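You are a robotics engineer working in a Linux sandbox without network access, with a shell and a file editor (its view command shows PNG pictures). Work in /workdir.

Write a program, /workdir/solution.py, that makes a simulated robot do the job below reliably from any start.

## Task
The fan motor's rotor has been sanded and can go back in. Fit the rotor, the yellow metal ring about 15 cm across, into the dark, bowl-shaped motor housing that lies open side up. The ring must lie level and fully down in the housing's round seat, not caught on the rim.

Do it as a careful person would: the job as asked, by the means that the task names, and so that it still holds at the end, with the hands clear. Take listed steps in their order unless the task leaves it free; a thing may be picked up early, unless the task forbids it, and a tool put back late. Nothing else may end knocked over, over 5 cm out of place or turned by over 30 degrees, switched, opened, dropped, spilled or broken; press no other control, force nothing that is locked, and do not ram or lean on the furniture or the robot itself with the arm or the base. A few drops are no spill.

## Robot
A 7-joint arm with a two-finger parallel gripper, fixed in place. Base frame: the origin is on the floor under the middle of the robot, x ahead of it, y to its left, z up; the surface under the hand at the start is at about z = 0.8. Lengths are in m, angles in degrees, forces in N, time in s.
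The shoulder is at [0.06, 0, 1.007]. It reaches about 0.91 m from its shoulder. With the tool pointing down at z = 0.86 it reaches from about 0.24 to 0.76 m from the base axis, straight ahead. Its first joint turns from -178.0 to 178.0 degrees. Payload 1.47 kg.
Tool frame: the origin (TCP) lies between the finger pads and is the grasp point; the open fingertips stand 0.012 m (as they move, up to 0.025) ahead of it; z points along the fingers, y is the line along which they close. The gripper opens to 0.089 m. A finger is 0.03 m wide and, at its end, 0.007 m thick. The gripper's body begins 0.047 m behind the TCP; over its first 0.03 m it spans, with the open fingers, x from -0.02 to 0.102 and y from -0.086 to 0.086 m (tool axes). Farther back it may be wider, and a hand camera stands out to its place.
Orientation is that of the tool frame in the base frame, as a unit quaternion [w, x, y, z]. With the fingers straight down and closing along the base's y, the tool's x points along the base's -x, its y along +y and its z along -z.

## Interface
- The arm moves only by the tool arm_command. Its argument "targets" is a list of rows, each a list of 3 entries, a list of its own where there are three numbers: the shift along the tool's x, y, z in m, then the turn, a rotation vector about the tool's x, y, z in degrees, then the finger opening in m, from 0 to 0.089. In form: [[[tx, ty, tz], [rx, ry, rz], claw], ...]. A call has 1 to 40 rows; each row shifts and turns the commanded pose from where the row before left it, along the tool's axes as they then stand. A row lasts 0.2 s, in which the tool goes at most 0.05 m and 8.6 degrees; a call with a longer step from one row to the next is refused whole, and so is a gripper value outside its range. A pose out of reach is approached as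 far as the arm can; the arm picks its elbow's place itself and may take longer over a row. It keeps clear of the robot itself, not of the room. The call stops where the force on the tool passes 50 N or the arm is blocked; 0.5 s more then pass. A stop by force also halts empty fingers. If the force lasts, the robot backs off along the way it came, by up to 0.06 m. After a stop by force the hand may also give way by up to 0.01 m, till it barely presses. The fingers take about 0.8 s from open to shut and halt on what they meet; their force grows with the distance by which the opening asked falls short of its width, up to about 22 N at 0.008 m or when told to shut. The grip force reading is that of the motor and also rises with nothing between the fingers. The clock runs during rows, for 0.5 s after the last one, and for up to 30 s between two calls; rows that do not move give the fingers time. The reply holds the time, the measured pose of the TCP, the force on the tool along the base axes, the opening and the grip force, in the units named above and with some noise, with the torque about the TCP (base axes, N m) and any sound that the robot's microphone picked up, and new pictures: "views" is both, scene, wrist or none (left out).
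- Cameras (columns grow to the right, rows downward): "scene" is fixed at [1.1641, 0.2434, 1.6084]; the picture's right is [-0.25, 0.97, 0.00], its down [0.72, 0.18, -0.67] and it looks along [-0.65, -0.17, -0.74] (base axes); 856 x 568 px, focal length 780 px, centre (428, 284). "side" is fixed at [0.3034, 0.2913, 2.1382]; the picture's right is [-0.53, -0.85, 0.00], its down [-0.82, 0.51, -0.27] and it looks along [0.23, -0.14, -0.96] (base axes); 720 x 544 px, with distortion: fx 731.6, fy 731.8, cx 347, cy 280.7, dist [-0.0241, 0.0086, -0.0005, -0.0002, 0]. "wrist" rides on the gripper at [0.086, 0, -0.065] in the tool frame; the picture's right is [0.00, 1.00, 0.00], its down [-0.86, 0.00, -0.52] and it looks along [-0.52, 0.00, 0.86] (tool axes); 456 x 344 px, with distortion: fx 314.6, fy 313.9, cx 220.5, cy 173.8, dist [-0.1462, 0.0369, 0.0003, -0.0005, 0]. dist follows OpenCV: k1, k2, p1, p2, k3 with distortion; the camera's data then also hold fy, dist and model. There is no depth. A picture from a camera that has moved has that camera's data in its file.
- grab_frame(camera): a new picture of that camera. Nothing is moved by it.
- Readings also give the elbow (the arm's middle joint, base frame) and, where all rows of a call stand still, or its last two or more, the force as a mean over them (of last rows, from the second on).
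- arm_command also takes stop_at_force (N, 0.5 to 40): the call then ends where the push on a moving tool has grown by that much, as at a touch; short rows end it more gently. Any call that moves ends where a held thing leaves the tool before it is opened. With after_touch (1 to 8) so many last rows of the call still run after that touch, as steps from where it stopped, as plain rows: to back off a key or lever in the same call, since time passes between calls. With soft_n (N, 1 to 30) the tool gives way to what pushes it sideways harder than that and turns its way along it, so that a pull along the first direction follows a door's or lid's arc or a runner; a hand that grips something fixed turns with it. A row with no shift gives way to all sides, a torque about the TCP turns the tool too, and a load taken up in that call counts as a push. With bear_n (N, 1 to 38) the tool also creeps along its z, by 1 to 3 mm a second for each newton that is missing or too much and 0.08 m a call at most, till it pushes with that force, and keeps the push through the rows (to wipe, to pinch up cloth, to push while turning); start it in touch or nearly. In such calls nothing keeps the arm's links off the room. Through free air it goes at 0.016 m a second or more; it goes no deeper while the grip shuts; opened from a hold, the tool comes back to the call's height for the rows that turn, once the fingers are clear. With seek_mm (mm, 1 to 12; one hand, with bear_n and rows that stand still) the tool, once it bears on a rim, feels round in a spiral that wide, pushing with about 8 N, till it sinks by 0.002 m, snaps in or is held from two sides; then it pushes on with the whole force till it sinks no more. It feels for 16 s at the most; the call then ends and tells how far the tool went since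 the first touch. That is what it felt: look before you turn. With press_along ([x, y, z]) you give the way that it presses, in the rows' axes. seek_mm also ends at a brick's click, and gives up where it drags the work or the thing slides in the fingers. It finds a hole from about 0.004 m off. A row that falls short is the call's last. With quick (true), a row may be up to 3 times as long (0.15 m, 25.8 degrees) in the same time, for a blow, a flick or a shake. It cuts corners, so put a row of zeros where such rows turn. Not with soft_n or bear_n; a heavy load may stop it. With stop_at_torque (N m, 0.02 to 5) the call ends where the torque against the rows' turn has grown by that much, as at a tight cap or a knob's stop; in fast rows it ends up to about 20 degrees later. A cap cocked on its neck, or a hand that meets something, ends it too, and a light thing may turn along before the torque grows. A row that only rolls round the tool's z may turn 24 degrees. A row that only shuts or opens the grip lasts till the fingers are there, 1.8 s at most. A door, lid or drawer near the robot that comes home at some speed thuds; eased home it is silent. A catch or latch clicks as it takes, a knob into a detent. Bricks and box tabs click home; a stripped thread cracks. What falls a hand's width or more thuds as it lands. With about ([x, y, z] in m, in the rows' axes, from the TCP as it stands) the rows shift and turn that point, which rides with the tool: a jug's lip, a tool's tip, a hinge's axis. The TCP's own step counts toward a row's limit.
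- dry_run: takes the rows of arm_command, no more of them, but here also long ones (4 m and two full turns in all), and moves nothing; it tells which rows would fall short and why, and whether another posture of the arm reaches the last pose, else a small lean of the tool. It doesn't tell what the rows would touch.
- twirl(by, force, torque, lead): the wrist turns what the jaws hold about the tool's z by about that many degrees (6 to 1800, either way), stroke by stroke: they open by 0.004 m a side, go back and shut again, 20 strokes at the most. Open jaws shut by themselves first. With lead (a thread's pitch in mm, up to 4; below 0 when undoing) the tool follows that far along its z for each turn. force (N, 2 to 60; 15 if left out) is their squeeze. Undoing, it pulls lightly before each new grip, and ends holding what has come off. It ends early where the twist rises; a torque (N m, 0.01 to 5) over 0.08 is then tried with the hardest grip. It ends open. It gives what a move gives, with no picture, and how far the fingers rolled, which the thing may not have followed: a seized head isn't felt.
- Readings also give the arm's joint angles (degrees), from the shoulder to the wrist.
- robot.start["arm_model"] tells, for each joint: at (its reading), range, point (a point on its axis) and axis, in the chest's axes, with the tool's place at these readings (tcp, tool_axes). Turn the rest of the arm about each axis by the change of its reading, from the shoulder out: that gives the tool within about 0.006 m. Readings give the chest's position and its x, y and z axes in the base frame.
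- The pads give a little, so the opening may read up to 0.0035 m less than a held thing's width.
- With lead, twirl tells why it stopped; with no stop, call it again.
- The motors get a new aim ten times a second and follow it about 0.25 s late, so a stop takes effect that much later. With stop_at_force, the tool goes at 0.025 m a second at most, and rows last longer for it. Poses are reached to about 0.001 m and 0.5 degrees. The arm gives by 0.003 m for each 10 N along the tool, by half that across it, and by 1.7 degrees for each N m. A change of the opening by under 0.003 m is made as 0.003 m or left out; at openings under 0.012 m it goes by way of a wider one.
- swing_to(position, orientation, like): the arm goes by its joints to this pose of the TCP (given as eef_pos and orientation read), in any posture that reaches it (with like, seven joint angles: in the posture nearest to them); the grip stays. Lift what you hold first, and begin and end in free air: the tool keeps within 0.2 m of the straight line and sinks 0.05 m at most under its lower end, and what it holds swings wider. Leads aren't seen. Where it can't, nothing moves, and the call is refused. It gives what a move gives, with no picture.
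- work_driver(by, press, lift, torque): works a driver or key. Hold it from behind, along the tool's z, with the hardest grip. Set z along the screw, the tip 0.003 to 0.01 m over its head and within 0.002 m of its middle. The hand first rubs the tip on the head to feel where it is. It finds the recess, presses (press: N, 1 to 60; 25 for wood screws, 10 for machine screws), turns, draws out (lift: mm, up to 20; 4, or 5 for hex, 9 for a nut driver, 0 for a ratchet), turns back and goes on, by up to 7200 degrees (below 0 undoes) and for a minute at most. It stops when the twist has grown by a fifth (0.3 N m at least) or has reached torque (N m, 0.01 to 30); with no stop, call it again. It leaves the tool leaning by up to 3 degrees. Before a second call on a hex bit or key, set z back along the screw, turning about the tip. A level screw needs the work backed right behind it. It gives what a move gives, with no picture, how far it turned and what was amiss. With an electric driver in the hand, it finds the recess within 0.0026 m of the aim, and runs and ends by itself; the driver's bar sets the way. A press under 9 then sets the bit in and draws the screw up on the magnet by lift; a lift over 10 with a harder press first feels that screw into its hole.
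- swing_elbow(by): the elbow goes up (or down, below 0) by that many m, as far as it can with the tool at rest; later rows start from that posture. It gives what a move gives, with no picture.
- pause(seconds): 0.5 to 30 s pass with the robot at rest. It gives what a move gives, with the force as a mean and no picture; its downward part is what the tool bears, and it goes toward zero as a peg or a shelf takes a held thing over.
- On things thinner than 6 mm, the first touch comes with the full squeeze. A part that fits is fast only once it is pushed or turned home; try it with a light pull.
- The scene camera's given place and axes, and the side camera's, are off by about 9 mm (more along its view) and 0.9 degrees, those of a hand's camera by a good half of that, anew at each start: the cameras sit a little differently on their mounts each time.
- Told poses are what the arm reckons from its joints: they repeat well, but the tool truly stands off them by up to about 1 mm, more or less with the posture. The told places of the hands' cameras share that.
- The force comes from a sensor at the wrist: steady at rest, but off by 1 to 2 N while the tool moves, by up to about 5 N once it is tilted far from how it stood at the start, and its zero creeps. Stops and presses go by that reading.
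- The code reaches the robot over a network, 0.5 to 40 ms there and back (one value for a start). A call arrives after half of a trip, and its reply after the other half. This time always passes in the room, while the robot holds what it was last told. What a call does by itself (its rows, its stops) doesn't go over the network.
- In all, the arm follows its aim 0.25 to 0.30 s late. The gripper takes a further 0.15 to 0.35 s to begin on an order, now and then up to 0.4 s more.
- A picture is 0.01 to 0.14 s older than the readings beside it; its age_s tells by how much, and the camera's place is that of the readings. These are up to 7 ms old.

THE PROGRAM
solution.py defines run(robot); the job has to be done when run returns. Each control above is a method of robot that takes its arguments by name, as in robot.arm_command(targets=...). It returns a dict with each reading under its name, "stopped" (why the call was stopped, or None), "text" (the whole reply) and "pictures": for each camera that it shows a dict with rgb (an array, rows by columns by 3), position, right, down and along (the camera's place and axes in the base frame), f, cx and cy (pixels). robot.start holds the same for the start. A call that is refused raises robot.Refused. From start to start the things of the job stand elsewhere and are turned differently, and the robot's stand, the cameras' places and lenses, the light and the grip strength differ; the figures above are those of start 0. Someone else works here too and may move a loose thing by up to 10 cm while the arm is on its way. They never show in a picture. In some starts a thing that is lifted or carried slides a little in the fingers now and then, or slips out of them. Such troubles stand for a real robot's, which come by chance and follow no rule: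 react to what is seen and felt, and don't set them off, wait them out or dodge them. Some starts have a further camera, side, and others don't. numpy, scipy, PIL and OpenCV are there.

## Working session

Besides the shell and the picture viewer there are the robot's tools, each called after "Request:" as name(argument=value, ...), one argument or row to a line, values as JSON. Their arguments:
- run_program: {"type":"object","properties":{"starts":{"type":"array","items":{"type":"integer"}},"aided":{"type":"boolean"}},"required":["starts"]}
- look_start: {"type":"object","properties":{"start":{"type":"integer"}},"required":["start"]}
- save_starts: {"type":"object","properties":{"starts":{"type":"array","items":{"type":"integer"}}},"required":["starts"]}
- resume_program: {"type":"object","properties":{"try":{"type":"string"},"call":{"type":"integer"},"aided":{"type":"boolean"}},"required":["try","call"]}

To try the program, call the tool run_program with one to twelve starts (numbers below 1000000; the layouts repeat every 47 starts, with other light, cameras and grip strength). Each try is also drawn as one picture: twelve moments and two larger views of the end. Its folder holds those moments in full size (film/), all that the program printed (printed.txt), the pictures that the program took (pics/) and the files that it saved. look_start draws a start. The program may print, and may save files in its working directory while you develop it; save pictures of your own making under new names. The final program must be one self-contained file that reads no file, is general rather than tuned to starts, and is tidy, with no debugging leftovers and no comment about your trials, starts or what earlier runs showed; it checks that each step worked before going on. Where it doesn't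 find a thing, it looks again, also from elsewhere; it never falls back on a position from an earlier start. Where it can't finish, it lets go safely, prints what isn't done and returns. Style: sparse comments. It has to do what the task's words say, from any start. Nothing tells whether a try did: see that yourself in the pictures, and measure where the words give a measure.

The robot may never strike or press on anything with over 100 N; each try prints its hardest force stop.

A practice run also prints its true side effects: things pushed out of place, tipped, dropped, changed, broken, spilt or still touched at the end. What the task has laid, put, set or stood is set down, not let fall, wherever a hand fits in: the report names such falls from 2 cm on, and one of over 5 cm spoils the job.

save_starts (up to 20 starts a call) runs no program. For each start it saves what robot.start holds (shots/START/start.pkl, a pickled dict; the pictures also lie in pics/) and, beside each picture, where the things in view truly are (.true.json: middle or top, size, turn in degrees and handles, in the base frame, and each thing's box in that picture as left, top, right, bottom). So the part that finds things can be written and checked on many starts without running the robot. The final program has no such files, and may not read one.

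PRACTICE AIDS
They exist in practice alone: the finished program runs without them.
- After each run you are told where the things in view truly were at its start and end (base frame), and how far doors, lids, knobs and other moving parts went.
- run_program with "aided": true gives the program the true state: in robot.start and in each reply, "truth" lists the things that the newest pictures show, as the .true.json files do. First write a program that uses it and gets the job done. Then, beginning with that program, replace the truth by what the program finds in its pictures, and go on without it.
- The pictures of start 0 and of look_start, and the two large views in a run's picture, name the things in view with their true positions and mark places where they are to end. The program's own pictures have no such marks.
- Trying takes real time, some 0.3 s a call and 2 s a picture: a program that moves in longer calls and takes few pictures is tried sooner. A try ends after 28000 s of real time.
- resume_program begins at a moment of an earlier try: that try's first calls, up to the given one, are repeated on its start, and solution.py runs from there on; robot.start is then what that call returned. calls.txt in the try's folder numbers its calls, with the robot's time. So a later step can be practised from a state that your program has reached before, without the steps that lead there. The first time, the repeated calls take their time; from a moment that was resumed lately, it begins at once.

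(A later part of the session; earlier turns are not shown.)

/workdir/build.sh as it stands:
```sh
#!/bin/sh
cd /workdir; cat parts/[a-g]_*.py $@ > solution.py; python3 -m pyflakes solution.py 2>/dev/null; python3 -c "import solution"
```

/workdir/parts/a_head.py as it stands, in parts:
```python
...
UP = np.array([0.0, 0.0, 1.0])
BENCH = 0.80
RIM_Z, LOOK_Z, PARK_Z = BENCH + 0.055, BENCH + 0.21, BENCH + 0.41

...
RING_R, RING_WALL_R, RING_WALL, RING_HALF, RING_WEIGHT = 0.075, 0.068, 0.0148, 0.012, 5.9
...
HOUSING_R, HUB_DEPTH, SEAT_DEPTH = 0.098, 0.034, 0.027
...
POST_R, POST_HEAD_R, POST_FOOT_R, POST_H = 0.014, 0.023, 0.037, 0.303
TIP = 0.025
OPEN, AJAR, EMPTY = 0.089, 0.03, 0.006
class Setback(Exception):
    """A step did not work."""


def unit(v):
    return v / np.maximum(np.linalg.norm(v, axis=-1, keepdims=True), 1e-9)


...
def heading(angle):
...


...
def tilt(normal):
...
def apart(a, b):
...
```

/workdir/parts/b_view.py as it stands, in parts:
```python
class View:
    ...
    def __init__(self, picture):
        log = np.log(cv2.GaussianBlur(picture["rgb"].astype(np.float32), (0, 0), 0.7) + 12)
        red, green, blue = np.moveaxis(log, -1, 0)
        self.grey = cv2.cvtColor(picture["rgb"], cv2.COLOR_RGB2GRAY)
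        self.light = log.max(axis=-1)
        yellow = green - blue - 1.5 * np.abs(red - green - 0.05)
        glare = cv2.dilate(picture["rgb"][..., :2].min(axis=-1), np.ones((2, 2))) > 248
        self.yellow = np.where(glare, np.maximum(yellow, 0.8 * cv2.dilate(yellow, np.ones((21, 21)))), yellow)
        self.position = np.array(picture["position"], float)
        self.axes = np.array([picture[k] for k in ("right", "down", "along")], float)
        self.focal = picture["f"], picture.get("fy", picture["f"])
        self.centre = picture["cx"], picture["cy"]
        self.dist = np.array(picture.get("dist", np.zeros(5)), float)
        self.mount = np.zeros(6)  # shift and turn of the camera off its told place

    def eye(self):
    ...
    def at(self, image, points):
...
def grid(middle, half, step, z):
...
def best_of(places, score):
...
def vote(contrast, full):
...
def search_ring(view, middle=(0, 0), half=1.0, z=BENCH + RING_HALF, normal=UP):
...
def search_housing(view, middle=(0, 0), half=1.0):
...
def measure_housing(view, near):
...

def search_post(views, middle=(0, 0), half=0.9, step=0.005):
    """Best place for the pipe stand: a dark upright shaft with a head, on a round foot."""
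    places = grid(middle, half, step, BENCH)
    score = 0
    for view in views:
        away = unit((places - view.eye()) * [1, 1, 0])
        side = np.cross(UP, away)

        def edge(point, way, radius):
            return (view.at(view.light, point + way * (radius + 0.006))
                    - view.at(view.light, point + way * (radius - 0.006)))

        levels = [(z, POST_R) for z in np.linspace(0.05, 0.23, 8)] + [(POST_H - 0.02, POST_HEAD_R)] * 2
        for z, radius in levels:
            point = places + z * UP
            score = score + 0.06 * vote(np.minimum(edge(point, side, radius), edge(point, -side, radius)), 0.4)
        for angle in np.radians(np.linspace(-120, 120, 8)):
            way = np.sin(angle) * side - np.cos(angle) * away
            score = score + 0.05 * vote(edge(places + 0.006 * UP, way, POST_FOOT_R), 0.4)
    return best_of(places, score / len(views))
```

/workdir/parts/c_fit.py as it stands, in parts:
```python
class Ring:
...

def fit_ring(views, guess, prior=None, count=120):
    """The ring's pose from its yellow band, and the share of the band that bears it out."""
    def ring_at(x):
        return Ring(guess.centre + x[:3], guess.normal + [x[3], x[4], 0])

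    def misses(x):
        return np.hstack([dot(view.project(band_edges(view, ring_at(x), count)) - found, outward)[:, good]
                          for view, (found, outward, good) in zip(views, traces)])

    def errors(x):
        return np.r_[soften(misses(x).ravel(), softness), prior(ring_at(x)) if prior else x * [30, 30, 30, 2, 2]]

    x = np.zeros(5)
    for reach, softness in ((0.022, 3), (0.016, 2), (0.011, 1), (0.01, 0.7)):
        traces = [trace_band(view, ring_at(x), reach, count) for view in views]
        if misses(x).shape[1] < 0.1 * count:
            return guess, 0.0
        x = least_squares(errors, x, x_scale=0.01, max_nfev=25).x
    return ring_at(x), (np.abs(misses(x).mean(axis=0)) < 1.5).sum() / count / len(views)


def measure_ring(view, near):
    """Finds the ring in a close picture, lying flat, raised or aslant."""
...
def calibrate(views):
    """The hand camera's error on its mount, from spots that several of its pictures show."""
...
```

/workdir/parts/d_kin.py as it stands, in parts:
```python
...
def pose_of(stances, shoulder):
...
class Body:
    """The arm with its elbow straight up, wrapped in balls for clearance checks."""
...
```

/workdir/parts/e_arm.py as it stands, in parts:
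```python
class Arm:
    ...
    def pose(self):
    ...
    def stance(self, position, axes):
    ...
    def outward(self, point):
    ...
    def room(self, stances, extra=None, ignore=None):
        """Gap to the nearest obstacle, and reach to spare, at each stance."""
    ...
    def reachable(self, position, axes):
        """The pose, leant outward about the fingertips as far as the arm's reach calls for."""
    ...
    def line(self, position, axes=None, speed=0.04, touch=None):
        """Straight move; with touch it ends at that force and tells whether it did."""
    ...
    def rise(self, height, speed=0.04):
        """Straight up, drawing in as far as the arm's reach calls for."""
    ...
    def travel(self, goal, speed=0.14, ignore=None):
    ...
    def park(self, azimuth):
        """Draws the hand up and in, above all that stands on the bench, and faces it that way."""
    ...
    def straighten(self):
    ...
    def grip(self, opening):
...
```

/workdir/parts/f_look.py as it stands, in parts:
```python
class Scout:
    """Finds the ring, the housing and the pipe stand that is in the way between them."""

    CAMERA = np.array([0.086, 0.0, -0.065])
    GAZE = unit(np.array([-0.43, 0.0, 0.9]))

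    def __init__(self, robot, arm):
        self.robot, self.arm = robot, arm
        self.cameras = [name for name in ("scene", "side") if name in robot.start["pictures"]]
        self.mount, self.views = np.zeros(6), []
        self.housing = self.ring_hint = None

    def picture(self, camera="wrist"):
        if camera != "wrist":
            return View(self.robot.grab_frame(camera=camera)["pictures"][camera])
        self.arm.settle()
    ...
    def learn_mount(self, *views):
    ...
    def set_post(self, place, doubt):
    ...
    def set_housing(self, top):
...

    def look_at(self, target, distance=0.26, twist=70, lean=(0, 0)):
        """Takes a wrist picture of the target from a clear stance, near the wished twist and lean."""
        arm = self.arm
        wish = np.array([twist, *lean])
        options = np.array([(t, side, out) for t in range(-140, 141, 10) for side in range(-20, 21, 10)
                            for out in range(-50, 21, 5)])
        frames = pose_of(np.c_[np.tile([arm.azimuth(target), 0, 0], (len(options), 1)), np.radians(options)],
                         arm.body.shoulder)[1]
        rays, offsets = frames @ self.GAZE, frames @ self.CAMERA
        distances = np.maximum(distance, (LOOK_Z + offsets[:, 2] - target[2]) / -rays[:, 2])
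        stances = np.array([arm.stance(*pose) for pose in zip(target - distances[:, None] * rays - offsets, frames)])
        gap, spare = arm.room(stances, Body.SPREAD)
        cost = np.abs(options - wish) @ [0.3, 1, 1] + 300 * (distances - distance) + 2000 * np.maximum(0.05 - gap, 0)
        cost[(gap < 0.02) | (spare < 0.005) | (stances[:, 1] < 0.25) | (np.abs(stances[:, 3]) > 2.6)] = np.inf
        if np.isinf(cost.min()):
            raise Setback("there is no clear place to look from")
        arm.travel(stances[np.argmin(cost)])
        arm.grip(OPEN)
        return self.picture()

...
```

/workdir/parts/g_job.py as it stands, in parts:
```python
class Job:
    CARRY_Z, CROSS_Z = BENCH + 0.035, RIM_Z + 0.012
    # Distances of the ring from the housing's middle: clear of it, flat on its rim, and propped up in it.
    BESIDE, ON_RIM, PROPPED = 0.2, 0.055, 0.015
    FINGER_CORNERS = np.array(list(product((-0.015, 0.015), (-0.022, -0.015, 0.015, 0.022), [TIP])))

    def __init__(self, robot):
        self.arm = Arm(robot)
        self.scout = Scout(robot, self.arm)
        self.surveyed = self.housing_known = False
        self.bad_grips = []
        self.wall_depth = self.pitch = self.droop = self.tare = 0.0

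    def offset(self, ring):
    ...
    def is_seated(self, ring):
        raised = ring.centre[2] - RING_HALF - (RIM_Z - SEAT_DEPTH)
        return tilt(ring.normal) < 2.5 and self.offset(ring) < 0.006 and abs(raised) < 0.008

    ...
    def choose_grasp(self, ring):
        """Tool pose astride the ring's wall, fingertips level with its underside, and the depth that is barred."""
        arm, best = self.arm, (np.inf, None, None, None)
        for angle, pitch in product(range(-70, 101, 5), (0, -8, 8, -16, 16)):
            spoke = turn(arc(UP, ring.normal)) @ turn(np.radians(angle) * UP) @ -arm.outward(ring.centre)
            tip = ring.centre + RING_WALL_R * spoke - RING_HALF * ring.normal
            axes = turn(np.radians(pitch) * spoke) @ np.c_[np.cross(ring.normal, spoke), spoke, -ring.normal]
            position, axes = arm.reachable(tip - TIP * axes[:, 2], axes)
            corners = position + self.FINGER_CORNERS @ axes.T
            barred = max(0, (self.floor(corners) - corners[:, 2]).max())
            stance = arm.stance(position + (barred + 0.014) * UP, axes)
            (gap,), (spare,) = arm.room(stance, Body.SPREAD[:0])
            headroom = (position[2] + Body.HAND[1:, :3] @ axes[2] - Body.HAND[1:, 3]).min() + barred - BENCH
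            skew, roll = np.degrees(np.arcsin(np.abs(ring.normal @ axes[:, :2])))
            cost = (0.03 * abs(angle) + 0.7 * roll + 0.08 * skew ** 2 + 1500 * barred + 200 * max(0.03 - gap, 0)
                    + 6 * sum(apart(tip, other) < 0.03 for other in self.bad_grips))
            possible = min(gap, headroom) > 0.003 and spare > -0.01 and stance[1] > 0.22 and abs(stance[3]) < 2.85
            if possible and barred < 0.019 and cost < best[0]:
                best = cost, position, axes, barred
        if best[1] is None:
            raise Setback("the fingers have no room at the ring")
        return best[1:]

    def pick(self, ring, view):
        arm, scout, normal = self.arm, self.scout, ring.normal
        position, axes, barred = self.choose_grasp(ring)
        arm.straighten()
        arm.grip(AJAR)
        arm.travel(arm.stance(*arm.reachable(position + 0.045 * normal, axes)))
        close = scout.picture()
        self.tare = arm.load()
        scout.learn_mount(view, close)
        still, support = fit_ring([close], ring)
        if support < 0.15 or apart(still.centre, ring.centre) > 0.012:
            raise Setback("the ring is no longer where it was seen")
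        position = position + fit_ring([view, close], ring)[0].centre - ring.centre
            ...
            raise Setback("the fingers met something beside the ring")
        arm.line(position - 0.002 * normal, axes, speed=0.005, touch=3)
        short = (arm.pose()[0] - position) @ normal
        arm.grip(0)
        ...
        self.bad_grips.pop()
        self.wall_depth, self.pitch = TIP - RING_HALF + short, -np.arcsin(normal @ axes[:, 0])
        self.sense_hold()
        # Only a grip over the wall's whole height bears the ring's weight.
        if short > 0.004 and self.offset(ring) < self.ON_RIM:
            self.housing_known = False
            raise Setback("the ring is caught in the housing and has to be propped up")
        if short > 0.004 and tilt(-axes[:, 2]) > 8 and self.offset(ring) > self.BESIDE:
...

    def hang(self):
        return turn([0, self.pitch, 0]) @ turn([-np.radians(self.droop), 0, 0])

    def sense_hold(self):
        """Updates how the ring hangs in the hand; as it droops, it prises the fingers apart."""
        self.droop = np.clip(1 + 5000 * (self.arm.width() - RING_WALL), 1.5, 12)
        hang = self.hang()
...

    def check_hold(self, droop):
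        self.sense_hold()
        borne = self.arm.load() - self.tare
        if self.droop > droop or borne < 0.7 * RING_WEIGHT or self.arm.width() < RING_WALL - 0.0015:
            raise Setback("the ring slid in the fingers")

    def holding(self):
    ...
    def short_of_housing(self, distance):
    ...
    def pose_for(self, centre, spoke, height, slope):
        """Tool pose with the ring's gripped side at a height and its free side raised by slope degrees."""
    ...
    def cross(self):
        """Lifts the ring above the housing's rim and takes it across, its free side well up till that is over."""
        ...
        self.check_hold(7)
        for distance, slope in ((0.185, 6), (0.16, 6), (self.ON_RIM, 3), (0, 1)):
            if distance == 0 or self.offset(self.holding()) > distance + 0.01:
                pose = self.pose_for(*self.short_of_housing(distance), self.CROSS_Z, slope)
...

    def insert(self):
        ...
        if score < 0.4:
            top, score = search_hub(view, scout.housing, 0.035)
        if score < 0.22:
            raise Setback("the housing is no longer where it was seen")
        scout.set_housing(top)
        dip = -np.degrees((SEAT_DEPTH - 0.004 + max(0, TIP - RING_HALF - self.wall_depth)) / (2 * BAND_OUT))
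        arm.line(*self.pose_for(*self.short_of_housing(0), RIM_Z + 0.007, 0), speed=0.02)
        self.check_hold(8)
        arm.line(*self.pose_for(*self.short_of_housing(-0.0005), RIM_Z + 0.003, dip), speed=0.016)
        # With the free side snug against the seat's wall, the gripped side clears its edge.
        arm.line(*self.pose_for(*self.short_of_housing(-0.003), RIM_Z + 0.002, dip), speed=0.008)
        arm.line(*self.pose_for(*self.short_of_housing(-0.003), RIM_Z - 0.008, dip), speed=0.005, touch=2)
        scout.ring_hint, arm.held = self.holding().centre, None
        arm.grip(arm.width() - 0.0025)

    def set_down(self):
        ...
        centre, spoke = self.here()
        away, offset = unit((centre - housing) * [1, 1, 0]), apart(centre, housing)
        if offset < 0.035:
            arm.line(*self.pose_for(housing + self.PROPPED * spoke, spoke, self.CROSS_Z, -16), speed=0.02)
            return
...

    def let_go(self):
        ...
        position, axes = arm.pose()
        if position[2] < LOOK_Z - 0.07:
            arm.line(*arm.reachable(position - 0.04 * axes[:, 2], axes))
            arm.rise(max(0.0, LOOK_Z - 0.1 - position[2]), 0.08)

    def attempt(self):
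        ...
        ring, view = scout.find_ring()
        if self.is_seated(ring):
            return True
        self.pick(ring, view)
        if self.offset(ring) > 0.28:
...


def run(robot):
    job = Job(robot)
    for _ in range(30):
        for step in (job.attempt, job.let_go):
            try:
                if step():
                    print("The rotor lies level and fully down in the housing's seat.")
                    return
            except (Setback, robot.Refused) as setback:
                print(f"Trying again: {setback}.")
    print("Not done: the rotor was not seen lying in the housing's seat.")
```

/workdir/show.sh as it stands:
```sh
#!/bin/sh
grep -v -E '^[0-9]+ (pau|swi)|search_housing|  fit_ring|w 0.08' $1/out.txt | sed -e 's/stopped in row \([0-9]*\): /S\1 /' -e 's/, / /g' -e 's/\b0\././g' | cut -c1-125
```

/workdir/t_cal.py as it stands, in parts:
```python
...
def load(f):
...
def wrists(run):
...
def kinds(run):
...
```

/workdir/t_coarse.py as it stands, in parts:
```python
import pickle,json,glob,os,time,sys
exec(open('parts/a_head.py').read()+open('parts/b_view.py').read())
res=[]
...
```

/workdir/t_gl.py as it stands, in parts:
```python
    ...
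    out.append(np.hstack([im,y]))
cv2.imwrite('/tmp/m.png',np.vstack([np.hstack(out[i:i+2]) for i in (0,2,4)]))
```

```bash
cd /workdir && python3 - <<'E'
def sub(path, *pairs):
    s=open(path).read()
    for a,b in pairs:
        assert s.count(a)==1,(path,a)
        s=s.replace(a,b)
    open(path,'w').write(s)
sub('parts/b_view.py',("""glare = cv2.dilate(picture["rgb"][..., :2].min(axis=-1), np.ones((2, 2))) > 248""","""glare = picture["rgb"][..., :2].min(axis=-1) > 245"""))
sub('parts/a_head.py',("BENCH + 0.055, BENCH + 0.21, BENCH + 0.41","BENCH + 0.055, BENCH + 0.18, BENCH + 0.41"))
sub('parts/c_fit.py',("guess, prior=None, count=120","guess, count=120"),("prior(ring_at(x)) if prior else x * [30, 30, 30, 2, 2]","x * [30, 30, 30, 2, 2]"))
s=open('parts/f_look.py').read()
head=s[:s.index('    def look_at')].replace('< 8:','< 7:').replace("self.housing = self.ring_hint = None","self.housing = self.home = self.ring_hint = None").replace("""0.0, 0.9]))
""","""0.0, 0.9]))
    # Distance, twist of the hand, and its lean sideways and inward, for each of several looks at a thing.
    LOOKS = [(0.26, 70, 0, 0), (0.26, 130, 0, -10), (0.33, 40, 10, -20), (0.25, -70, 0, 0)]
""")
open('parts/f_look.py','w').write(head+'''    def look_at(self, target, distance, *wish):
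        """Takes a wrist picture of the target from a clear stance, near the wished twist and lean."""
        arm, hand = self.arm, np.vstack([Body.HAND, Body.SPREAD])
        options = np.array(list(product(range(-140, 141, 10), range(-20, 21, 10), range(-50, 21, 5))))
        frames = pose_of(np.c_[np.tile([arm.azimuth(target), 0, 0], (len(options), 1)), np.radians(options)],
                         arm.body.shoulder)[1]
        rays, offsets = frames @ self.GAZE, frames @ self.CAMERA
        lowest = (frames[:, 2] @ hand[:, :3].T - hand[:, 3]).min(axis=1)
        distances = np.maximum(distance, (LOOK_Z - lowest + offsets[:, 2] - target[2]) / -rays[:, 2])
        stances = np.array([arm.stance(*pose) for pose in zip(target - distances[:, None] * rays - offsets, frames)])
        gap, spare = arm.room(stances, Body.SPREAD)
        cost = np.abs(options - wish) @ [0.3, 1, 1] + 300 * (distances - distance) + 2000 * np.maximum(0.05 - gap, 0)
        cost[(gap < 0.02) | (spare < 0.005) | (stances[:, 1] < 0.25) | (np.abs(stances[:, 3]) > 2.6)] = np.inf
        if np.isinf(cost.min()):
            raise Setback("there is no clear place to look from")
        arm.travel(stances[np.argmin(cost)])
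        arm.grip(OPEN)
        return self.picture()

    def sightings(self, search, hint):
        """Rough places of a thing: where it last was, then what any camera shows as the arm sweeps round."""
        tried, azimuth = [hint], self.arm.azimuth(hint)
        yield hint
        for sweep in (None, 0, 0.7, 1.4, -0.7, -1.4):
            if sweep is not None:
                self.arm.travel(np.array([np.clip(azimuth + sweep, -2.9, 2.9), 0.4, PARK_Z, 1.9, -0.3, -0.2]))
            finds = [search(self.picture(camera)) for camera in self.cameras + ["wrist"]]
            for place, score in sorted(finds, key=lambda find: -find[1]):
                if score > 0.3 and all(apart(place, other) > 0.08 for other in tried):
                    tried.append(place)
                    yield place

    def find(self, name, search, measure, hint):
        """Checks each sighting from close by, and from other sides if the thing is unclear or off centre."""
        for place in self.sightings(search, hint):
            for look in self.LOOKS[:3] if apart(place, self.arm.body.shoulder) < 0.95 else ():
                try:
                    view = self.look_at(place, *look)
                except Setback as setback:
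                    print(f"In looking for the {name}, {setback}.")
                    continue
                centre, thing = measure(view, place)
                if thing is not None:
                    if apart(centre, place) < 0.045:
                        return thing, view
                    place = centre
        raise Lost(f"the {name} was not found")

    def find_housing(self):
        def measure(view, near):
            top = measure_housing(view, near)
            return top, top
        top, view = self.find("housing", search_housing, measure, self.housing)
        if self.home is None or apart(top, self.housing) > 0.04:
            self.home = top
        self.set_housing(top)
        return view

    def find_ring(self):
        def measure(view, near):
            ring, support = measure_ring(view, near)
            return (ring.centre, ring) if support > 0.55 else (None, None)
        ring, view = self.find("ring", search_ring, measure, self.ring_hint)
        self.ring_hint = ring.centre
        return ring, view

    def survey(self):
        """Places the housing and the pipe stand, and calibrates the hand's camera on the way."""
        arm = self.arm
        fixed = [self.picture(camera) for camera in self.cameras]
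        self.housing = max((search_housing(view) for view in fixed), key=lambda find: find[1])[0]
        self.ring_hint = max((search_ring(view) for view in fixed), key=lambda find: find[1])[0]
        arm.park(arm.azimuth(self.housing))
        post, score = max((search_post(view) for view in (fixed[0], self.picture("scene"))), key=lambda find: find[1])
        if score > 0.35:
            self.set_post(post, 0.05)
        views = [self.find_housing()] + [self.look_at(self.housing, *look) for look in self.LOOKS[1:]]
        aside = post if score > 0.35 else self.housing - 0.15 * arm.outward(self.housing)
        view = self.look_at(aside + 0.08 * UP, 0.35, -70, 0, -20)
        self.learn_mount(*views, view)
        post, score = search_post(view, aside, 0.15, 0.002)
        if score > 0.35:
            self.set_post(post, 0.004)
        self.home = measure_housing(views[-1], self.housing)
        if self.home is None:
            raise Setback("the housing is no longer where it was seen")
        self.set_housing(self.home)


''')
sub('parts/a_head.py',('''    """A step did not work."""
''','''    """A step did not work."""


class Lost(Setback):
    """A thing was not found, from wherever it was looked for."""
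'''))
s=open('parts/b_view.py').read()
open('parts/b_view.py','w').write(s[:s.index('def search_post')]+'''def search_post(view, middle=(0, 0), half=0.9, step=0.005):
    """Best place for the pipe stand: a dark upright shaft with a head, on a round foot."""
    places = grid(middle, half, step, BENCH)
    away = unit((places - view.eye()) * [1, 1, 0])
    side = np.cross(UP, away)

    def edge(z, way, radius):
        outside, inside = (view.at(view.light, places + z * UP + way * (radius + by)) for by in (0.006, -0.006))
        return outside - inside

    score = 0
    for z, radius in [(z, POST_R) for z in np.linspace(0.05, 0.23, 8)] + [(POST_H - 0.02, POST_HEAD_R)] * 2:
        score = score + 0.06 * vote(np.minimum(edge(z, side, radius), edge(z, -side, radius)), 0.4)
    for angle in np.radians(np.linspace(-120, 120, 8)):
        score = score + 0.05 * vote(edge(0.006, np.sin(angle) * side - np.cos(angle) * away, POST_FOOT_R), 0.4)
    return best_of(places, score)


''')
sub('parts/g_job.py',
("""    # Distances of the ring from the housing's middle: clear of it, flat on its rim, and propped up in it.
    BESIDE, ON_RIM, PROPPED = 0.2, 0.055, 0.015
""","""    # Distances of the ring from the housing's middle: clear of it, flat on its rim, tipping in, and propped up in it.
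    BESIDE, ON_RIM, INSIDE, PROPPED = 0.2, 0.055, 0.035, 0.015
"""),
("tilt(ring.normal) < 2.5 and","tilt(ring.normal) < 3 and"),
("""        self.sense_hold()
        # Only a grip""","""        self.sense_hold()
        if self.offset(ring) < self.INSIDE:
            self.restore_housing()
        # Only a grip"""),
("""            self.housing_known = False
            raise Setback("the ring is caught""","""            raise Setback("the ring is caught"""),
("""        arm.straighten()
""","""        self.housing_known = self.offset(ring) > self.BESIDE
        arm.straighten()
"""),
("""    def hang(self):""",'''    def restore_housing(self):
        """Slides the housing back, by the ring that lies in it, if it has been dragged off its place."""
        arm, scout = self.arm, self.scout
        if apart(scout.home, scout.housing) > 0.012:
            position, axes = arm.pose()
            arm.line(*arm.reachable(position + scout.home - scout.housing, axes), speed=0.012, touch=15)
            scout.set_housing(scout.housing + (arm.pose()[0] - position) * [1, 1, 0])

    def hang(self):'''),
("1.5, 12)","1.5, 20)"),
("""    def check_hold(self, droop):
        self.sense_hold()
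        borne = self.arm.load() - self.tare
        if self.droop > droop or borne < 0.7 * RING_WEIGHT or""","""    def hangs_free(self):
        return self.arm.load() - self.tare > 0.7 * RING_WEIGHT

    def check_hold(self, droop):
        self.sense_hold()
        if self.droop > droop or not self.hangs_free() or"""),
("""(self.ON_RIM, 3), (0, 1)):
            if distance == 0 or self.offset(self.holding()) > distance + 0.01:""","""(self.ON_RIM, 3), (0.022, 1.5)):
            if distance < self.INSIDE or self.offset(self.holding()) > distance + 0.01:"""),
("""        if score < 0.22:
            raise""","""        if score < 0.3:
            arm.travel(arm.stance(*self.pose_for(*self.short_of_housing(0.25), self.CROSS_Z, 4)), 0.07, "housing")
            raise"""),
("""        arm.line(*self.pose_for(*self.short_of_housing(0), RIM_Z + 0.007, 0), speed=0.02)
""","""        arm.line(*self.pose_for(*self.short_of_housing(-0.001), RIM_Z + 0.007, 0), speed=0.028)
"""),
("""        if offset < 0.035:
""","""        if offset < self.INSIDE and not self.hangs_free():
"""),
("""        away, offset = unit((centre - housing) * [1, 1, 0]), apart(centre, housing)
""","""        away, offset = unit((centre - housing) * [1, 1, 0] + 0.02 * spoke), apart(centre, housing)
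"""),
("LOOK_Z - 0.07:","LOOK_Z - 0.04:"),("LOOK_Z - 0.1 - position[2]","LOOK_Z - 0.07 - position[2]"),
)
s=open('parts/g_job.py').read()
open('parts/g_job.py','w').write(s[:s.index('def run(')]+'''def run(robot):
    job, patience = Job(robot), 40
    while patience > 0:
        patience -= 1
        for step in (job.attempt, job.let_go):
            try:
                if step():
                    print("The rotor lies level and fully down in the housing's seat.")
                    return
            except (Setback, robot.Refused) as setback:
                print(f"Setback: {setback}.")
                patience -= 12 * isinstance(setback, Lost)
    print("Not done: the rotor was not seen lying in the housing's seat.")
''')
E
./build.sh parts/x_drop.py parts/x_trace.py; grep -h 'measure_ring' runs/016_start1*/out.txt | grep ' 0.8[34]' | cut -c1-80
```

```text
   measure_ring (Ring([0.5778 0.3392 0.8398] t0.3) 1.000) 0.3s
   measure_ring (Ring([ 0.4372 -0.5761  0.8397] t0.2) 1.000) 0.2s
   measure_ring (Ring([ 0.3877 -0.5779  0.839 ] t0.5) 1.000) 0.3s
   measure_ring (Ring([0.5743 0.3394 0.8402] t1.2) 1.000) 0.2s
   measure_ring (Ring([ 0.4393 -0.5767  0.8402] t1.2) 0.975) 0.4s
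   measure_ring (Ring([ 0.3861 -0.5777  0.8392] t2.1) 1.000) 0.4s
   measure_ring (Ring([ 0.5859 -0.5776  0.8389] t0.4) 0.983) 0.2s
```

```bash
cd /workdir && cat > ed.py <<'E'
def sub(path, *pairs):
    s=open(path).read()
    for a,b in pairs:
        assert s.count(a)==1,(path,a)
        s=s.replace(a,b)
    open(path,'w').write(s)
E
python3 - <<'E'
from ed import sub
sub('parts/g_job.py',("""        if self.is_seated(ring):
            return True
""","""        if self.offset(ring) < 0.008 and tilt(ring.normal) < 12:
            ring = fit_ring([view, scout.look_at(ring.centre, *scout.LOOKS[2])], ring)[0]
            if self.is_seated(ring):
                return True
"""),("tilt(ring.normal) < 3 and self.offset(ring) < 0.006 and abs(raised) < 0.008","tilt(ring.normal) < 2.8 and self.offset(ring) < 0.006 and abs(raised) < 0.007"))
E
./build.sh parts/x_drop.py parts/x_trace.py; grep -h -A2 '> insert' runs/016*/out.txt >/dev/null; grep -h -A3 '> insert' runs/01[456]*/out.txt | grep search_hub | awk '{print $(NF-1)}' | tr '\n' ' '
```

```text
0.409) 0.691) 0.690) 0.687) 0.617) 0.470) 0.715) 0.654) 0.694) 0.667) 0.682) 0.600) 0.686) 0.596) 0.611) 0.600) 0.628) 0.537) 0.659) 0.622) 0.652) 0.656) 0.572) 0.449) 0.725) 
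```

Request:
run_program(
  starts=[4,26],
  aided=true,
)

```text
start 4: the program ran to its end; ended at 245 s after 160 calls; force stops 0; side effects: none; picture: runs/017_start4/film.png
truly, at the start (base frame, m): rotor ring middle [0.051, -0.787, 0.815], turned 0.0 degrees; rotor seat of the housing top [0.438, -0.576, 0.828], turned 0.0 degrees; steel pipe stand middle [0.125, -0.576, 0.953], turned 0.0 degrees
truly, at the end (base frame, m): rotor ring middle [0.433, -0.575, 0.84], turned -55.0 degrees; rotor seat of the housing top [0.434, -0.575, 0.828], turned -4.0 degrees; red nozzle cap middle [0.385, -0.726, 0.939], turned 0.0 degrees; steel pipe stand middle [0.125, -0.576, 0.953], turned 0.0 degrees; dark motor housing middle [0.434, -0.575, 0.827], turned -4.0 degrees; tan oil bottle middle [0.385, -0.726, 0.859], turned 0.0 degrees; old ball bearing middle [0.434, -0.575, 0.816], turned -4.0 degrees; red combination pliers middle [0.216, -0.693, 0.81], turned -148.0 degrees; jaw of the red combination pliers middle [0.234, -0.699, 0.81], turned to -0.0 degrees (shut 0.0, open 32.0); black taped joint middle [0.197, -0.665, 0.809], turned -15.0 degrees; white wire curl middle [0.204, -0.681, 0.804], turned 0.0 degrees; blue bottle cap middle [0.485, -0.887, 1.052], turned 0.0 degrees; black stator lead middle [0.365, -0.845, 0.856]; torn cardboard scrap middle [0.194, -0.748, 0.805], turned 0.0 degrees; dark grey water bottle middle [0.485, -0.887, 0.929], turned 0.0 degrees; wound stator middle [0.383, -0.873, 0.872], turned -14.0 degrees
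truly, parts that move: jaw of the red combination pliers turns from 0 (shut) to 32 (open) degrees: -0 at the start, -0 to -0 on the way, -0 at the end; jaw of the old red pliers turns from 0 (shut) to 32 (open) degrees: 0 at the start, 0 to 0 on the way, 0 at the end

start 26: the program ran to its end; ended at 383 s after 259 calls; force stops 0; side effects: none; picture: runs/017_start26/film.png
truly, at the start (base frame, m): rotor ring middle [0.201, -0.787, 0.815], turned 0.0 degrees; rotor seat of the housing top [0.588, -0.576, 0.828], turned 0.0 degrees; steel pipe stand middle [0.275, -0.576, 0.953], turned 0.0 degrees
truly, at the end (base frame, m): rotor ring middle [0.583, -0.564, 0.845], turned -38.0 degrees; rotor seat of the housing top [0.582, -0.564, 0.828], turned 2.0 degrees; red nozzle cap middle [0.535, -0.726, 0.939], turned 0.0 degrees; steel pipe stand middle [0.275, -0.576, 0.953], turned 0.0 degrees; tan oil bottle middle [0.535, -0.726, 0.859], turned 0.0 degrees; dark motor housing middle [0.582, -0.564, 0.827], turned 2.0 degrees; old ball bearing middle [0.582, -0.564, 0.816], turned 2.0 degrees; red combination pliers middle [0.366, -0.693, 0.81], turned -148.0 degrees; jaw of the red combination pliers middle [0.384, -0.699, 0.81], turned to -0.0 degrees (shut 0.0, open 32.0); black taped joint middle [0.347, -0.665, 0.809], turned -15.0 degrees; white wire curl middle [0.354, -0.681, 0.804], turned 0.0 degrees; blue bottle cap middle [0.635, -0.887, 1.052], turned 0.0 degrees; black stator lead middle [0.515, -0.845, 0.856]; torn cardboard scrap middle [0.344, -0.748, 0.805], turned 0.0 degrees; wound stator middle [0.533, -0.873, 0.872], turned -14.0 degrees; dark grey water bottle middle [0.635, -0.887, 0.929], turned 0.0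 degrees
truly, parts that move: jaw of the red combination pliers turns from 0 (shut) to 32 (open) degrees: -0 at the start, -0 to -0 on the way, -0 at the end; jaw of the old red pliers turns from 0 (shut) to 32 (open) degrees: 0 at the start, 0 to 0 on the way, 0 at the end
```

```bash
cd /workdir && cat runs/017_start4/drop.txt runs/017_start26/drop.txt; ./show.sh runs/017_start26 | tail -62 | cut -c1-110
```

```text
  lifted w14.9 off 250 -1 z [0.864, 0.908] t 6 H [0.438, -0.576, 0.827] 0 0.0
drop 109 off 110 3 z [0.784, 0.915] t 34 H [0.437, -0.577, 0.827] 0 -1.0
  lifted w14.9 off 109 1 z [0.865, 0.91] t 6 H [0.437, -0.577, 0.827] 0 -1.0
drop 29 off 16 2 z [0.8, 0.902] t 26 H [0.432, -0.569, 0.827] 0 0.0
  lifted w14.9 off 15 0 z [0.871, 0.913] t 7 H [0.43, -0.567, 0.827] 0 -1.0
drop 8 off 4 1 z [0.824, 0.869] t 7 H [0.43, -0.567, 0.827] 0 -1.0
   the ring is caught in the housing and has to be propped up
done off 1 -1 z [0.828, 0.852] t 0 H [0.434, -0.575, 0.827] 0 -4.0
   the ring slid in the fingers
  lifted w14.7 off 253 2 z [0.863, 0.911] t 7 H [0.588, -0.576, 0.827] 0 0.0
drop 128 off 117 5 z [0.784, 0.912] t 32 H [0.587, -0.577, 0.827] 0 -1.0
  lifted w14.3 off 116 5 z [0.867, 0.91] t 6 H [0.587, -0.577, 0.827] 0 -1.0
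drop 24 off 20 1 z [0.795, 0.912] t 34 H [0.581, -0.566, 0.827] 0 1.0
  lifted w17.8 off 12 0 z [0.871, 0.906] t 3 H [0.579, -0.561, 0.827] 0 1.0
   the ring slid in the fingers
  lifted w14.7 off 49 0 z [0.865, 0.905] t 6 H [0.579, -0.561, 0.827] 0 1.0
drop 7 off 6 2 z [0.815, 0.88] t 12 H [0.58, -0.562, 0.827] 0 1.0
   the ring is caught in the housing and has to be propped up
   the ring slid in the fingers
   the fingers have no room at the ring
   the fingers have no room at the ring
   the fingers have no room at the ring
   the fingers have no room at the ring
   the fingers have no room at the ring
   the fingers have no room at the ring
   the fingers have no room at the ring
   the fingers have no room at the ring
220 pic wrist ([.583 -.564 .845] 4) ([.582 -.564 .827] 0)
   measure_ring (Ring([ .5839 -.5638  .8452] t4.7) 1.000) .2s
> look_at ([ .5839 -.5638  .8452] .330 40 10 -20)
223 pic wrist ([.583 -.564 .845] 4) ([.582 -.564 .827] 0)
> pick (Ring([ .5837 -.5638  .8452] t4.9) .)
! choose_grasp the fingers have no room at the ring
! pick the fingers have no room at the ring
> let_go ()
> look_at ([ .5839 -.5638  .8452] .260 70 0 0)
226 pic wrist ([.583 -.564 .845] 4) ([.582 -.564 .827] 0)
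   measure_ring (Ring([ .5835 -.564   .8454] t4.5) 1.000) .2s
> look_at ([ .5835 -.564   .8454] .330 40 10 -20)
229 pic wrist ([.583 -.564 .845] 4) ([.582 -.564 .827] 0)
> pick (Ring([ .5835 -.564   .8457] t4.4) .)
! choose_grasp the fingers have no room at the ring
! pick the fingers have no room at the ring
> let_go ()
> look_at ([ .5835 -.564   .8454] .260 70 0 0)
232 pic wrist ([.583 -.564 .845] 4) ([.582 -.564 .827] 0)
   measure_ring (Ring([ .5838 -.5638  .8455] t4.8) 1.000) .2s
> look_at ([ .5838 -.5638  .8455] .330 40 10 -20)
235 pic wrist ([.583 -.564 .845] 4) ([.582 -.564 .827] 0)
> pick (Ring([ .5837 -.5639  .8456] t4.8) .)
! choose_grasp the fingers have no room at the ring
! pick the fingers have no room at the ring
> let_go ()
> look_at ([ .5838 -.5638  .8455] .260 70 0 0)
238 pic wrist ([.583 -.564 .845] 4) ([.582 -.564 .827] 0)
   measure_ring (Ring([ .5835 -.5637  .8456] t4.5) 1.000) .2s
> look_at ([ .5835 -.5637  .8456] .330 40 10 -20)
241 pic wrist ([.583 -.564 .845] 4) ([.582 -.564 .827] 0)
> pick (Ring([ .5836 -.5638  .8455] t4.6) .)
! choose_grasp the fingers have no room at the ring
! pick the fingers have no room at the ring
> let_go ()
> look_at ([ .5835 -.5637  .8456] .260 70 0 0)
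244 pic wrist ([.583 -.564 .845] 4) ([.582 -.564 .827] 0)
   measure_ring (Ring([ .5837 -.5638  .8452] t4.7) 1.000) .2s
> look_at ([ .5837 -.5638  .8452] .330 40 10 -20)
247 pic wrist ([.583 -.564 .845] 4) ([.582 -.564 .827] 0)
> pick (Ring([ .5836 -.5639  .8454] t4.6) .)
! choose_grasp the fingers have no room at the ring
! pick the fingers have no room at the ring
> let_go ()
> look_at ([ .5837 -.5638  .8452] .260 70 0 0)
250 pic wrist ([.583 -.564 .845] 4) ([.582 -.564 .827] 0)
   measure_ring (Ring([ .5836 -.5641  .8456] t4.6) 1.000) .2s
> look_at ([ .5836 -.5641  .8456] .330 40 10 -20)
253 pic wrist ([.583 -.564 .845] 4) ([.582 -.564 .827] 0)
> pick (Ring([ .5835 -.5641  .8458] t4.5) .)
! choose_grasp the fingers have no room at the ring
! pick the fingers have no room at the ring
> let_go ()
> look_at ([ .5836 -.5641  .8456] .260 70 0 0)
256 pic wrist ([.583 -.564 .845] 4) ([.582 -.564 .827] 0)
   measure_ring (Ring([ .5836 -.564   .8454] t4.6) 1.000) .2s
> look_at ([ .5836 -.564   .8454] .330 40 10 -20)
259 pic wrist ([.583 -.564 .845] 4) ([.582 -.564 .827] 0)
> pick (Ring([ .5835 -.564   .8456] t4.5) .)
! choose_grasp the fingers have no room at the ring
! pick the fingers have no room at the ring
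> let_go ()
```

```bash
cd /workdir && python3 - <<'E'
from ed import sub
sub('parts/g_job.py',("""                return True
        self.pick(""","""                return True
            if not self.nudged and apart(scout.housing, scout.home) < 0.025:
                self.nudge(ring)
                return False
        self.nudged = False
        self.pick("""),
("self.surveyed = self.housing_known = False","self.surveyed = self.housing_known = self.nudged = False"),
("""        for angle, pitch in product(range(-70, 101, 5), (0, -8, 8, -16, 16)):
""","""        widest = 100 if self.offset(ring) > HOUSING_R else 50
        for angle, pitch in product(range(-70, widest + 1, 5), (0, -8, 8, -16, 16)):
"""),
("""    def hang(self):""",'''    def nudge(self, ring):
        """Pushes the ring toward its low side with the shut fingers, so that its high side drops into the seat."""
        arm, self.nudged, self.housing_known = self.arm, True, False
        spokes = -heading(arm.azimuth(ring.centre) + np.radians(np.arange(-60, 51, 5)))
        spoke = spokes[np.argmax(np.abs(spokes @ ring.normal))]
        start, end, z = (0.04, 0.057, RIM_Z - 0.013) if spoke @ ring.normal > 0 else (0.092, 0.077, RIM_Z + 0.003)

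        def pose(radius, height):
            tip = np.r_[(ring.centre + radius * spoke)[:2], height]
            return arm.reachable(tip + TIP * UP, np.c_[np.cross(UP, spoke), spoke, -UP])

        arm.grip(0)
        arm.travel(arm.stance(*pose(start, RIM_Z + 0.025)))
        if arm.line(*pose(start, z), speed=0.012, touch=4):
            arm.rise(0.003)
        arm.line(*pose(end, z), speed=0.008, touch=12)

    def hang(self):'''))
E
./build.sh parts/x_trace.py; tail -2 runs/017_start26/calls.txt
```

```text
258 382.5 s pause
259 382.5 s grab_frame
```

Request:
resume_program(
  try="017_start26",
  call=200,
  aided=true,
)

```text
start 26: the program crashed; ended at 310 s after 0 calls; force stops 0; side effects: rotor is still touched; picture: runs/018_start26/film.png
truly, at the start (base frame, m): rotor ring middle [0.201, -0.787, 0.815], turned 0.0 degrees; rotor seat of the housing top [0.588, -0.576, 0.828], turned 0.0 degrees; steel pipe stand middle [0.275, -0.576, 0.953], turned 0.0 degrees
truly, at the end (base frame, m): rotor ring middle [0.582, -0.567, 0.874], turned -38.0 degrees; rotor seat of the housing top [0.582, -0.567, 0.828], turned 2.0 degrees; dark motor housing middle [0.582, -0.567, 0.827], turned 2.0 degrees; old ball bearing middle [0.582, -0.567, 0.816], turned 2.0 degrees; red nozzle cap middle [0.535, -0.726, 0.939], turned 0.0 degrees; tan oil bottle middle [0.535, -0.726, 0.859], turned 0.0 degrees; red combination pliers middle [0.366, -0.693, 0.81], turned -148.0 degrees; jaw of the red combination pliers middle [0.384, -0.699, 0.81], turned to -0.0 degrees (shut 0.0, open 32.0); black taped joint middle [0.347, -0.665, 0.809], turned -15.0 degrees; white wire curl middle [0.354, -0.681, 0.804], turned 0.0 degrees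; steel pipe stand middle [0.275, -0.576, 0.953], turned 0.0 degrees; torn cardboard scrap middle [0.344, -0.748, 0.805], turned 0.0 degrees; small brass nut middle [0.608, -0.826, 0.802], turned 10.0 degrees; black stator lead middle [0.515, -0.845, 0.856]; white terminal link middle [0.626, -0.831, 0.801], turned -25.0 degrees; wound stator middle [0.533, -0.873, 0.872], turned -14.0 degrees
truly, parts that move: jaw of the red combination pliers turns from 0 (shut) to 32 (open) degrees: -0 at the start, -0 to -0 on the way, -0 at the end; jaw of the old red pliers turns from 0 (shut) to 32 (open) degrees: 0 at the start, 0 to 0 on the way, 0 at the end
Traceback (most recent call last):
  File "solution.py", line 998, in run
    _run(P())
    ~~~~^^^^^
  File "solution.py", line 946, in run
    if step():
       ~~~~^^
  File "solution.py", line 919, in attempt
    scout.survey()
    ~~~~~~~~~~~~^^
  File "solution.py", line 682, in survey
    self.housing = max((search_housing(view) for view in fixed), key=lambda find: find[1])[0]
                   ~~~^^^^^^^^^^^^^^^^^^^^^^^^^^^^^^^^^^^^^^^^^^^^^^^^^^^^^^^^^^^^^^^^^^^^
ValueError: max() iterable argument is empty
```

```bash
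cd /workdir && python3 - <<'E'
from ed import sub
sub('parts/f_look.py',("""[name for name in ("scene", "side") if name in robot.start["pictures"]]""","""["scene", "side"] if "side" in robot.start["pictures"] else ["scene"]"""))
E
./build.sh parts/x_trace.py; ./show.sh runs/017_start26 | sed -n '/^187 /,/^220 /p;/^188 /,/^220 /p' | awk '!s[$0]++'
```

```text
187 pic wrist ([.551 -.526 .867] 0) ([.582 -.567 .827] 0)
   measure_ring (Ring([ .5519 -.5262  .8667] t0.4) 1.000) .2s
> pick (Ring([ .5519 -.5262  .8667] t0.4) .)
   choose_grasp ([ .5055 -.4764  .8797] lean0.4 .000) .2s
188 arm 291.3 [.5174 -.5267 1.0232] F [.0 .1 -.4] T [-.02 .0 .0] w .0301 J3 -5 
189 arm 293.3 [.5054 -.4764 .9252] F [.2 .1 .0] T [-.02 .03 -.01] w .0301 J3 -8 
191 pic wrist ([.551 -.526 .867] 0) ([.582 -.567 .827] 0)
192 arm 295.8 [.5056 -.4766 .9136] F [.1 .2 -.2] T [-.03 .01 -.01] w .0301 J3 -8 
193 arm 299.5 [.5053 -.4766 .8869] F [.0 .2 .0] T [-.02 .0 -.01] w .0301 J3 -9 
194 arm 302.3 [.5051 -.4761 .8797] F [-.5 1.1 1.0] T [-.06 .02 -.01] w .0297 J3 -9 S10 the force on the tool changed by as mu
195 arm 303.5 [.5052 -.4763 .8797] F [.3 -.3 -.1] T [-.09 -.05 .0] w .0147 J3 -9 
> cross ()
196 arm 305.6 [.5041 -.4753 .892] F [.2 .1 -6.1] T [.28 .31 -.01] w .0147 J3 -9 
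197 arm 307.2 [.5208 -.5005 .8925] F [.0 .1 -6.0] T [.28 .27 -.01] w .0147 J3 -9 
> insert ()
199 pic wrist ([.567 -.55 .882] 2) ([.582 -.567 .827] 0)
   search_hub ([ .5831 -.567   .855 ] .653) .2s
200 arm 310.0 [.5368 -.5172 .8869] F [.1 .3 -6.1] T [.26 .28 .0] w .0147 J3 -8 
201 arm 312.1 [.5378 -.5178 .882] F [.2 .2 -5.9] T [.25 .29 .0] w .0147 J3 -8 
202 arm 313.0 [.5377 -.519 .8836] F [.1 .3 -5.9] T [.24 .29 .0] w .0147 J3 -8 
203 arm 316.2 [.539 -.5178 .8723] F [.4 -.4 -4.7] T [.3 .27 -.01] w .0147 J3 -8 S12 the force on the tool changed by as much 
204 arm 317.7 [.5398 -.5194 .8728] F [-2.5 .5 -3.6] T [.12 .12 -.09] w .0157 J3 -8 
> let_go ()
205 arm 319.4 [.5409 -.5197 .8728] F [1.3 -1.3 .3] T [-.01 -.01 .0] w .029 J3 -8 
206 arm 321.1 [.5406 -.5193 .9127] F [-.1 .1 -.1] T [-.02 -.02 .0] w .0297 J3 -8 
207 arm 322.4 [.5346 -.5129 .9499] F [.2 -.1 .1] T [.01 .03 -.01] w .0297 J3 -9 
> look_at ([ .5831 -.567   .855 ] .260 70 0 0)
208 arm 325.1 [.5363 -.5536 1.0195] F [.2 .1 -.2] T [-.03 .02 -.01] w .0297 J3 -8 
211 pic wrist ([.583 -.564 .845] 4) ([.582 -.564 .827] 0)
   search_hub ([ .5826 -.5641  .855 ] .638) .3s
> look_at ([ .585  -.5675  .8561] .260 70 0 0)
214 pic wrist ([.583 -.564 .845] 4) ([.582 -.564 .827] 0)
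   measure_ring (Ring([ .5836 -.5638  .8452] t4.7) 1.000) .2s
> look_at ([ .5836 -.5638  .8452] .330 40 10 -20)
217 pic wrist ([.583 -.564 .845] 4) ([.582 -.564 .827] 0)
> pick (Ring([ .5836 -.5639  .8451] t4.7) .)
! choose_grasp the fingers have no room at the ring
! pick the fingers have no room at the ring
> look_at ([ .5836 -.5638  .8452] .260 70 0 0)
220 pic wrist ([.583 -.564 .845] 4) ([.582 -.564 .827] 0)
```

```bash
cd /workdir && python3 - <<'E'
from t_cal import *
np.set_printoptions(precision=4)
run='runs/017_start26'; fs=wrists(run); m=calibrate([load(f) for f in fs[:7]])
V=[load(f) for f in fs[-2:]]
for v in V: v.mount=m
r,s=fit_ring(V,Ring([.5836,-.564,.845])); o=unit((r.centre-[.06,0,0])*[1,1,0]); print(r.centre,r.normal,'low side: out',r.normal@o,'left',r.normal@np.cross(UP,o))
K=kinds(run); i=len(K)-1-K[::-1].index('insert')
cv2.imwrite('/tmp/m.png',np.hstack([cv2.imread(f) for f in (fs[i],fs[-2],fs[-1])]))
E
grep -n '' runs/017_start26/calls.txt | sed -n '205,212p'
```

```text
[ 0.5835 -0.564   0.8456] [-0.0769  0.0163  0.9969] low side: out -0.0642806247442561 left -0.045223606711353864
205:205 319.4 s arm_command
206:206 321.1 s arm_command
207:207 322.4 s arm_command
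208:208 325.1 s arm_command
209:209 326.9 s arm_command
210:210 327.9 s pause
211:211 327.9 s grab_frame
212:212 329.9 s arm_command
```

View /tmp/m.png

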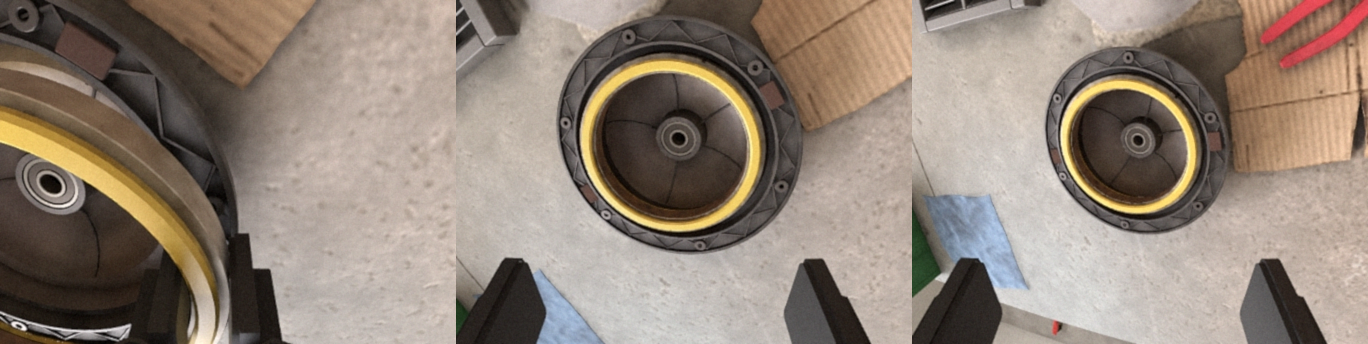

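```bash
cd /workdir && python3 - <<'E'
from ed import sub
sub('parts/g_job.py',("""        arm.line(*self.pose_for(*self.short_of_housing(-0.003), RIM_Z + 0.002, dip), speed=0.008)
        arm.line(*self.pose_for(*self.short_of_housing(-0.003), RIM_Z - 0.008, dip), speed=0.005, touch=2)
""","""        snug = self.short_of_housing(-0.003 if tilt(self.holding().normal) > 6 else -0.0005)
        arm.line(*self.pose_for(*snug, RIM_Z + 0.002, dip), speed=0.008)
        arm.line(*self.pose_for(*snug, RIM_Z - 0.008, dip), speed=0.005, touch=2)
"""))
E
./build.sh parts/x_trace.py
```

```text
(no output)
```

Request:
resume_program(
  try="017_start26",
  call=210,
  aided=true,
)

```text
start 26: the program ran to its end; ended at 438 s after 63 calls; force stops 0; side effects: none; picture: runs/019_start26/film.png
truly, at the start (base frame, m): rotor ring middle [0.201, -0.787, 0.815], turned 0.0 degrees; rotor seat of the housing top [0.588, -0.576, 0.828], turned 0.0 degrees; steel pipe stand middle [0.275, -0.576, 0.953], turned 0.0 degrees
truly, at the end (base frame, m): rotor ring middle [0.566, -0.56, 0.84], turned -38.0 degrees; rotor seat of the housing top [0.567, -0.561, 0.828], turned 2.0 degrees; red nozzle cap middle [0.535, -0.726, 0.939], turned 0.0 degrees; steel pipe stand middle [0.275, -0.576, 0.953], turned 0.0 degrees; dark motor housing middle [0.567, -0.561, 0.827], turned 2.0 degrees; tan oil bottle middle [0.535, -0.726, 0.859], turned 0.0 degrees; old ball bearing middle [0.567, -0.561, 0.816], turned 2.0 degrees; red combination pliers middle [0.366, -0.693, 0.81], turned -148.0 degrees; jaw of the red combination pliers middle [0.384, -0.699, 0.81], turned to -0.0 degrees (shut 0.0, open 32.0); black taped joint middle [0.347, -0.665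, 0.809], turned -15.0 degrees; white wire curl middle [0.354, -0.681, 0.804], turned 0.0 degrees; black stator lead middle [0.515, -0.845, 0.856]; torn cardboard scrap middle [0.344, -0.748, 0.805], turned 0.0 degrees; blue bottle cap middle [0.635, -0.887, 1.052], turned 0.0 degrees; wound stator middle [0.533, -0.873, 0.872], turned -14.0 degrees; red stator lead middle [0.502, -0.891, 0.863]
truly, parts that move: jaw of the red combination pliers turns from 0 (shut) to 32 (open) degrees: -0 at the start, -0 to -0 on the way, -0 at the end
```

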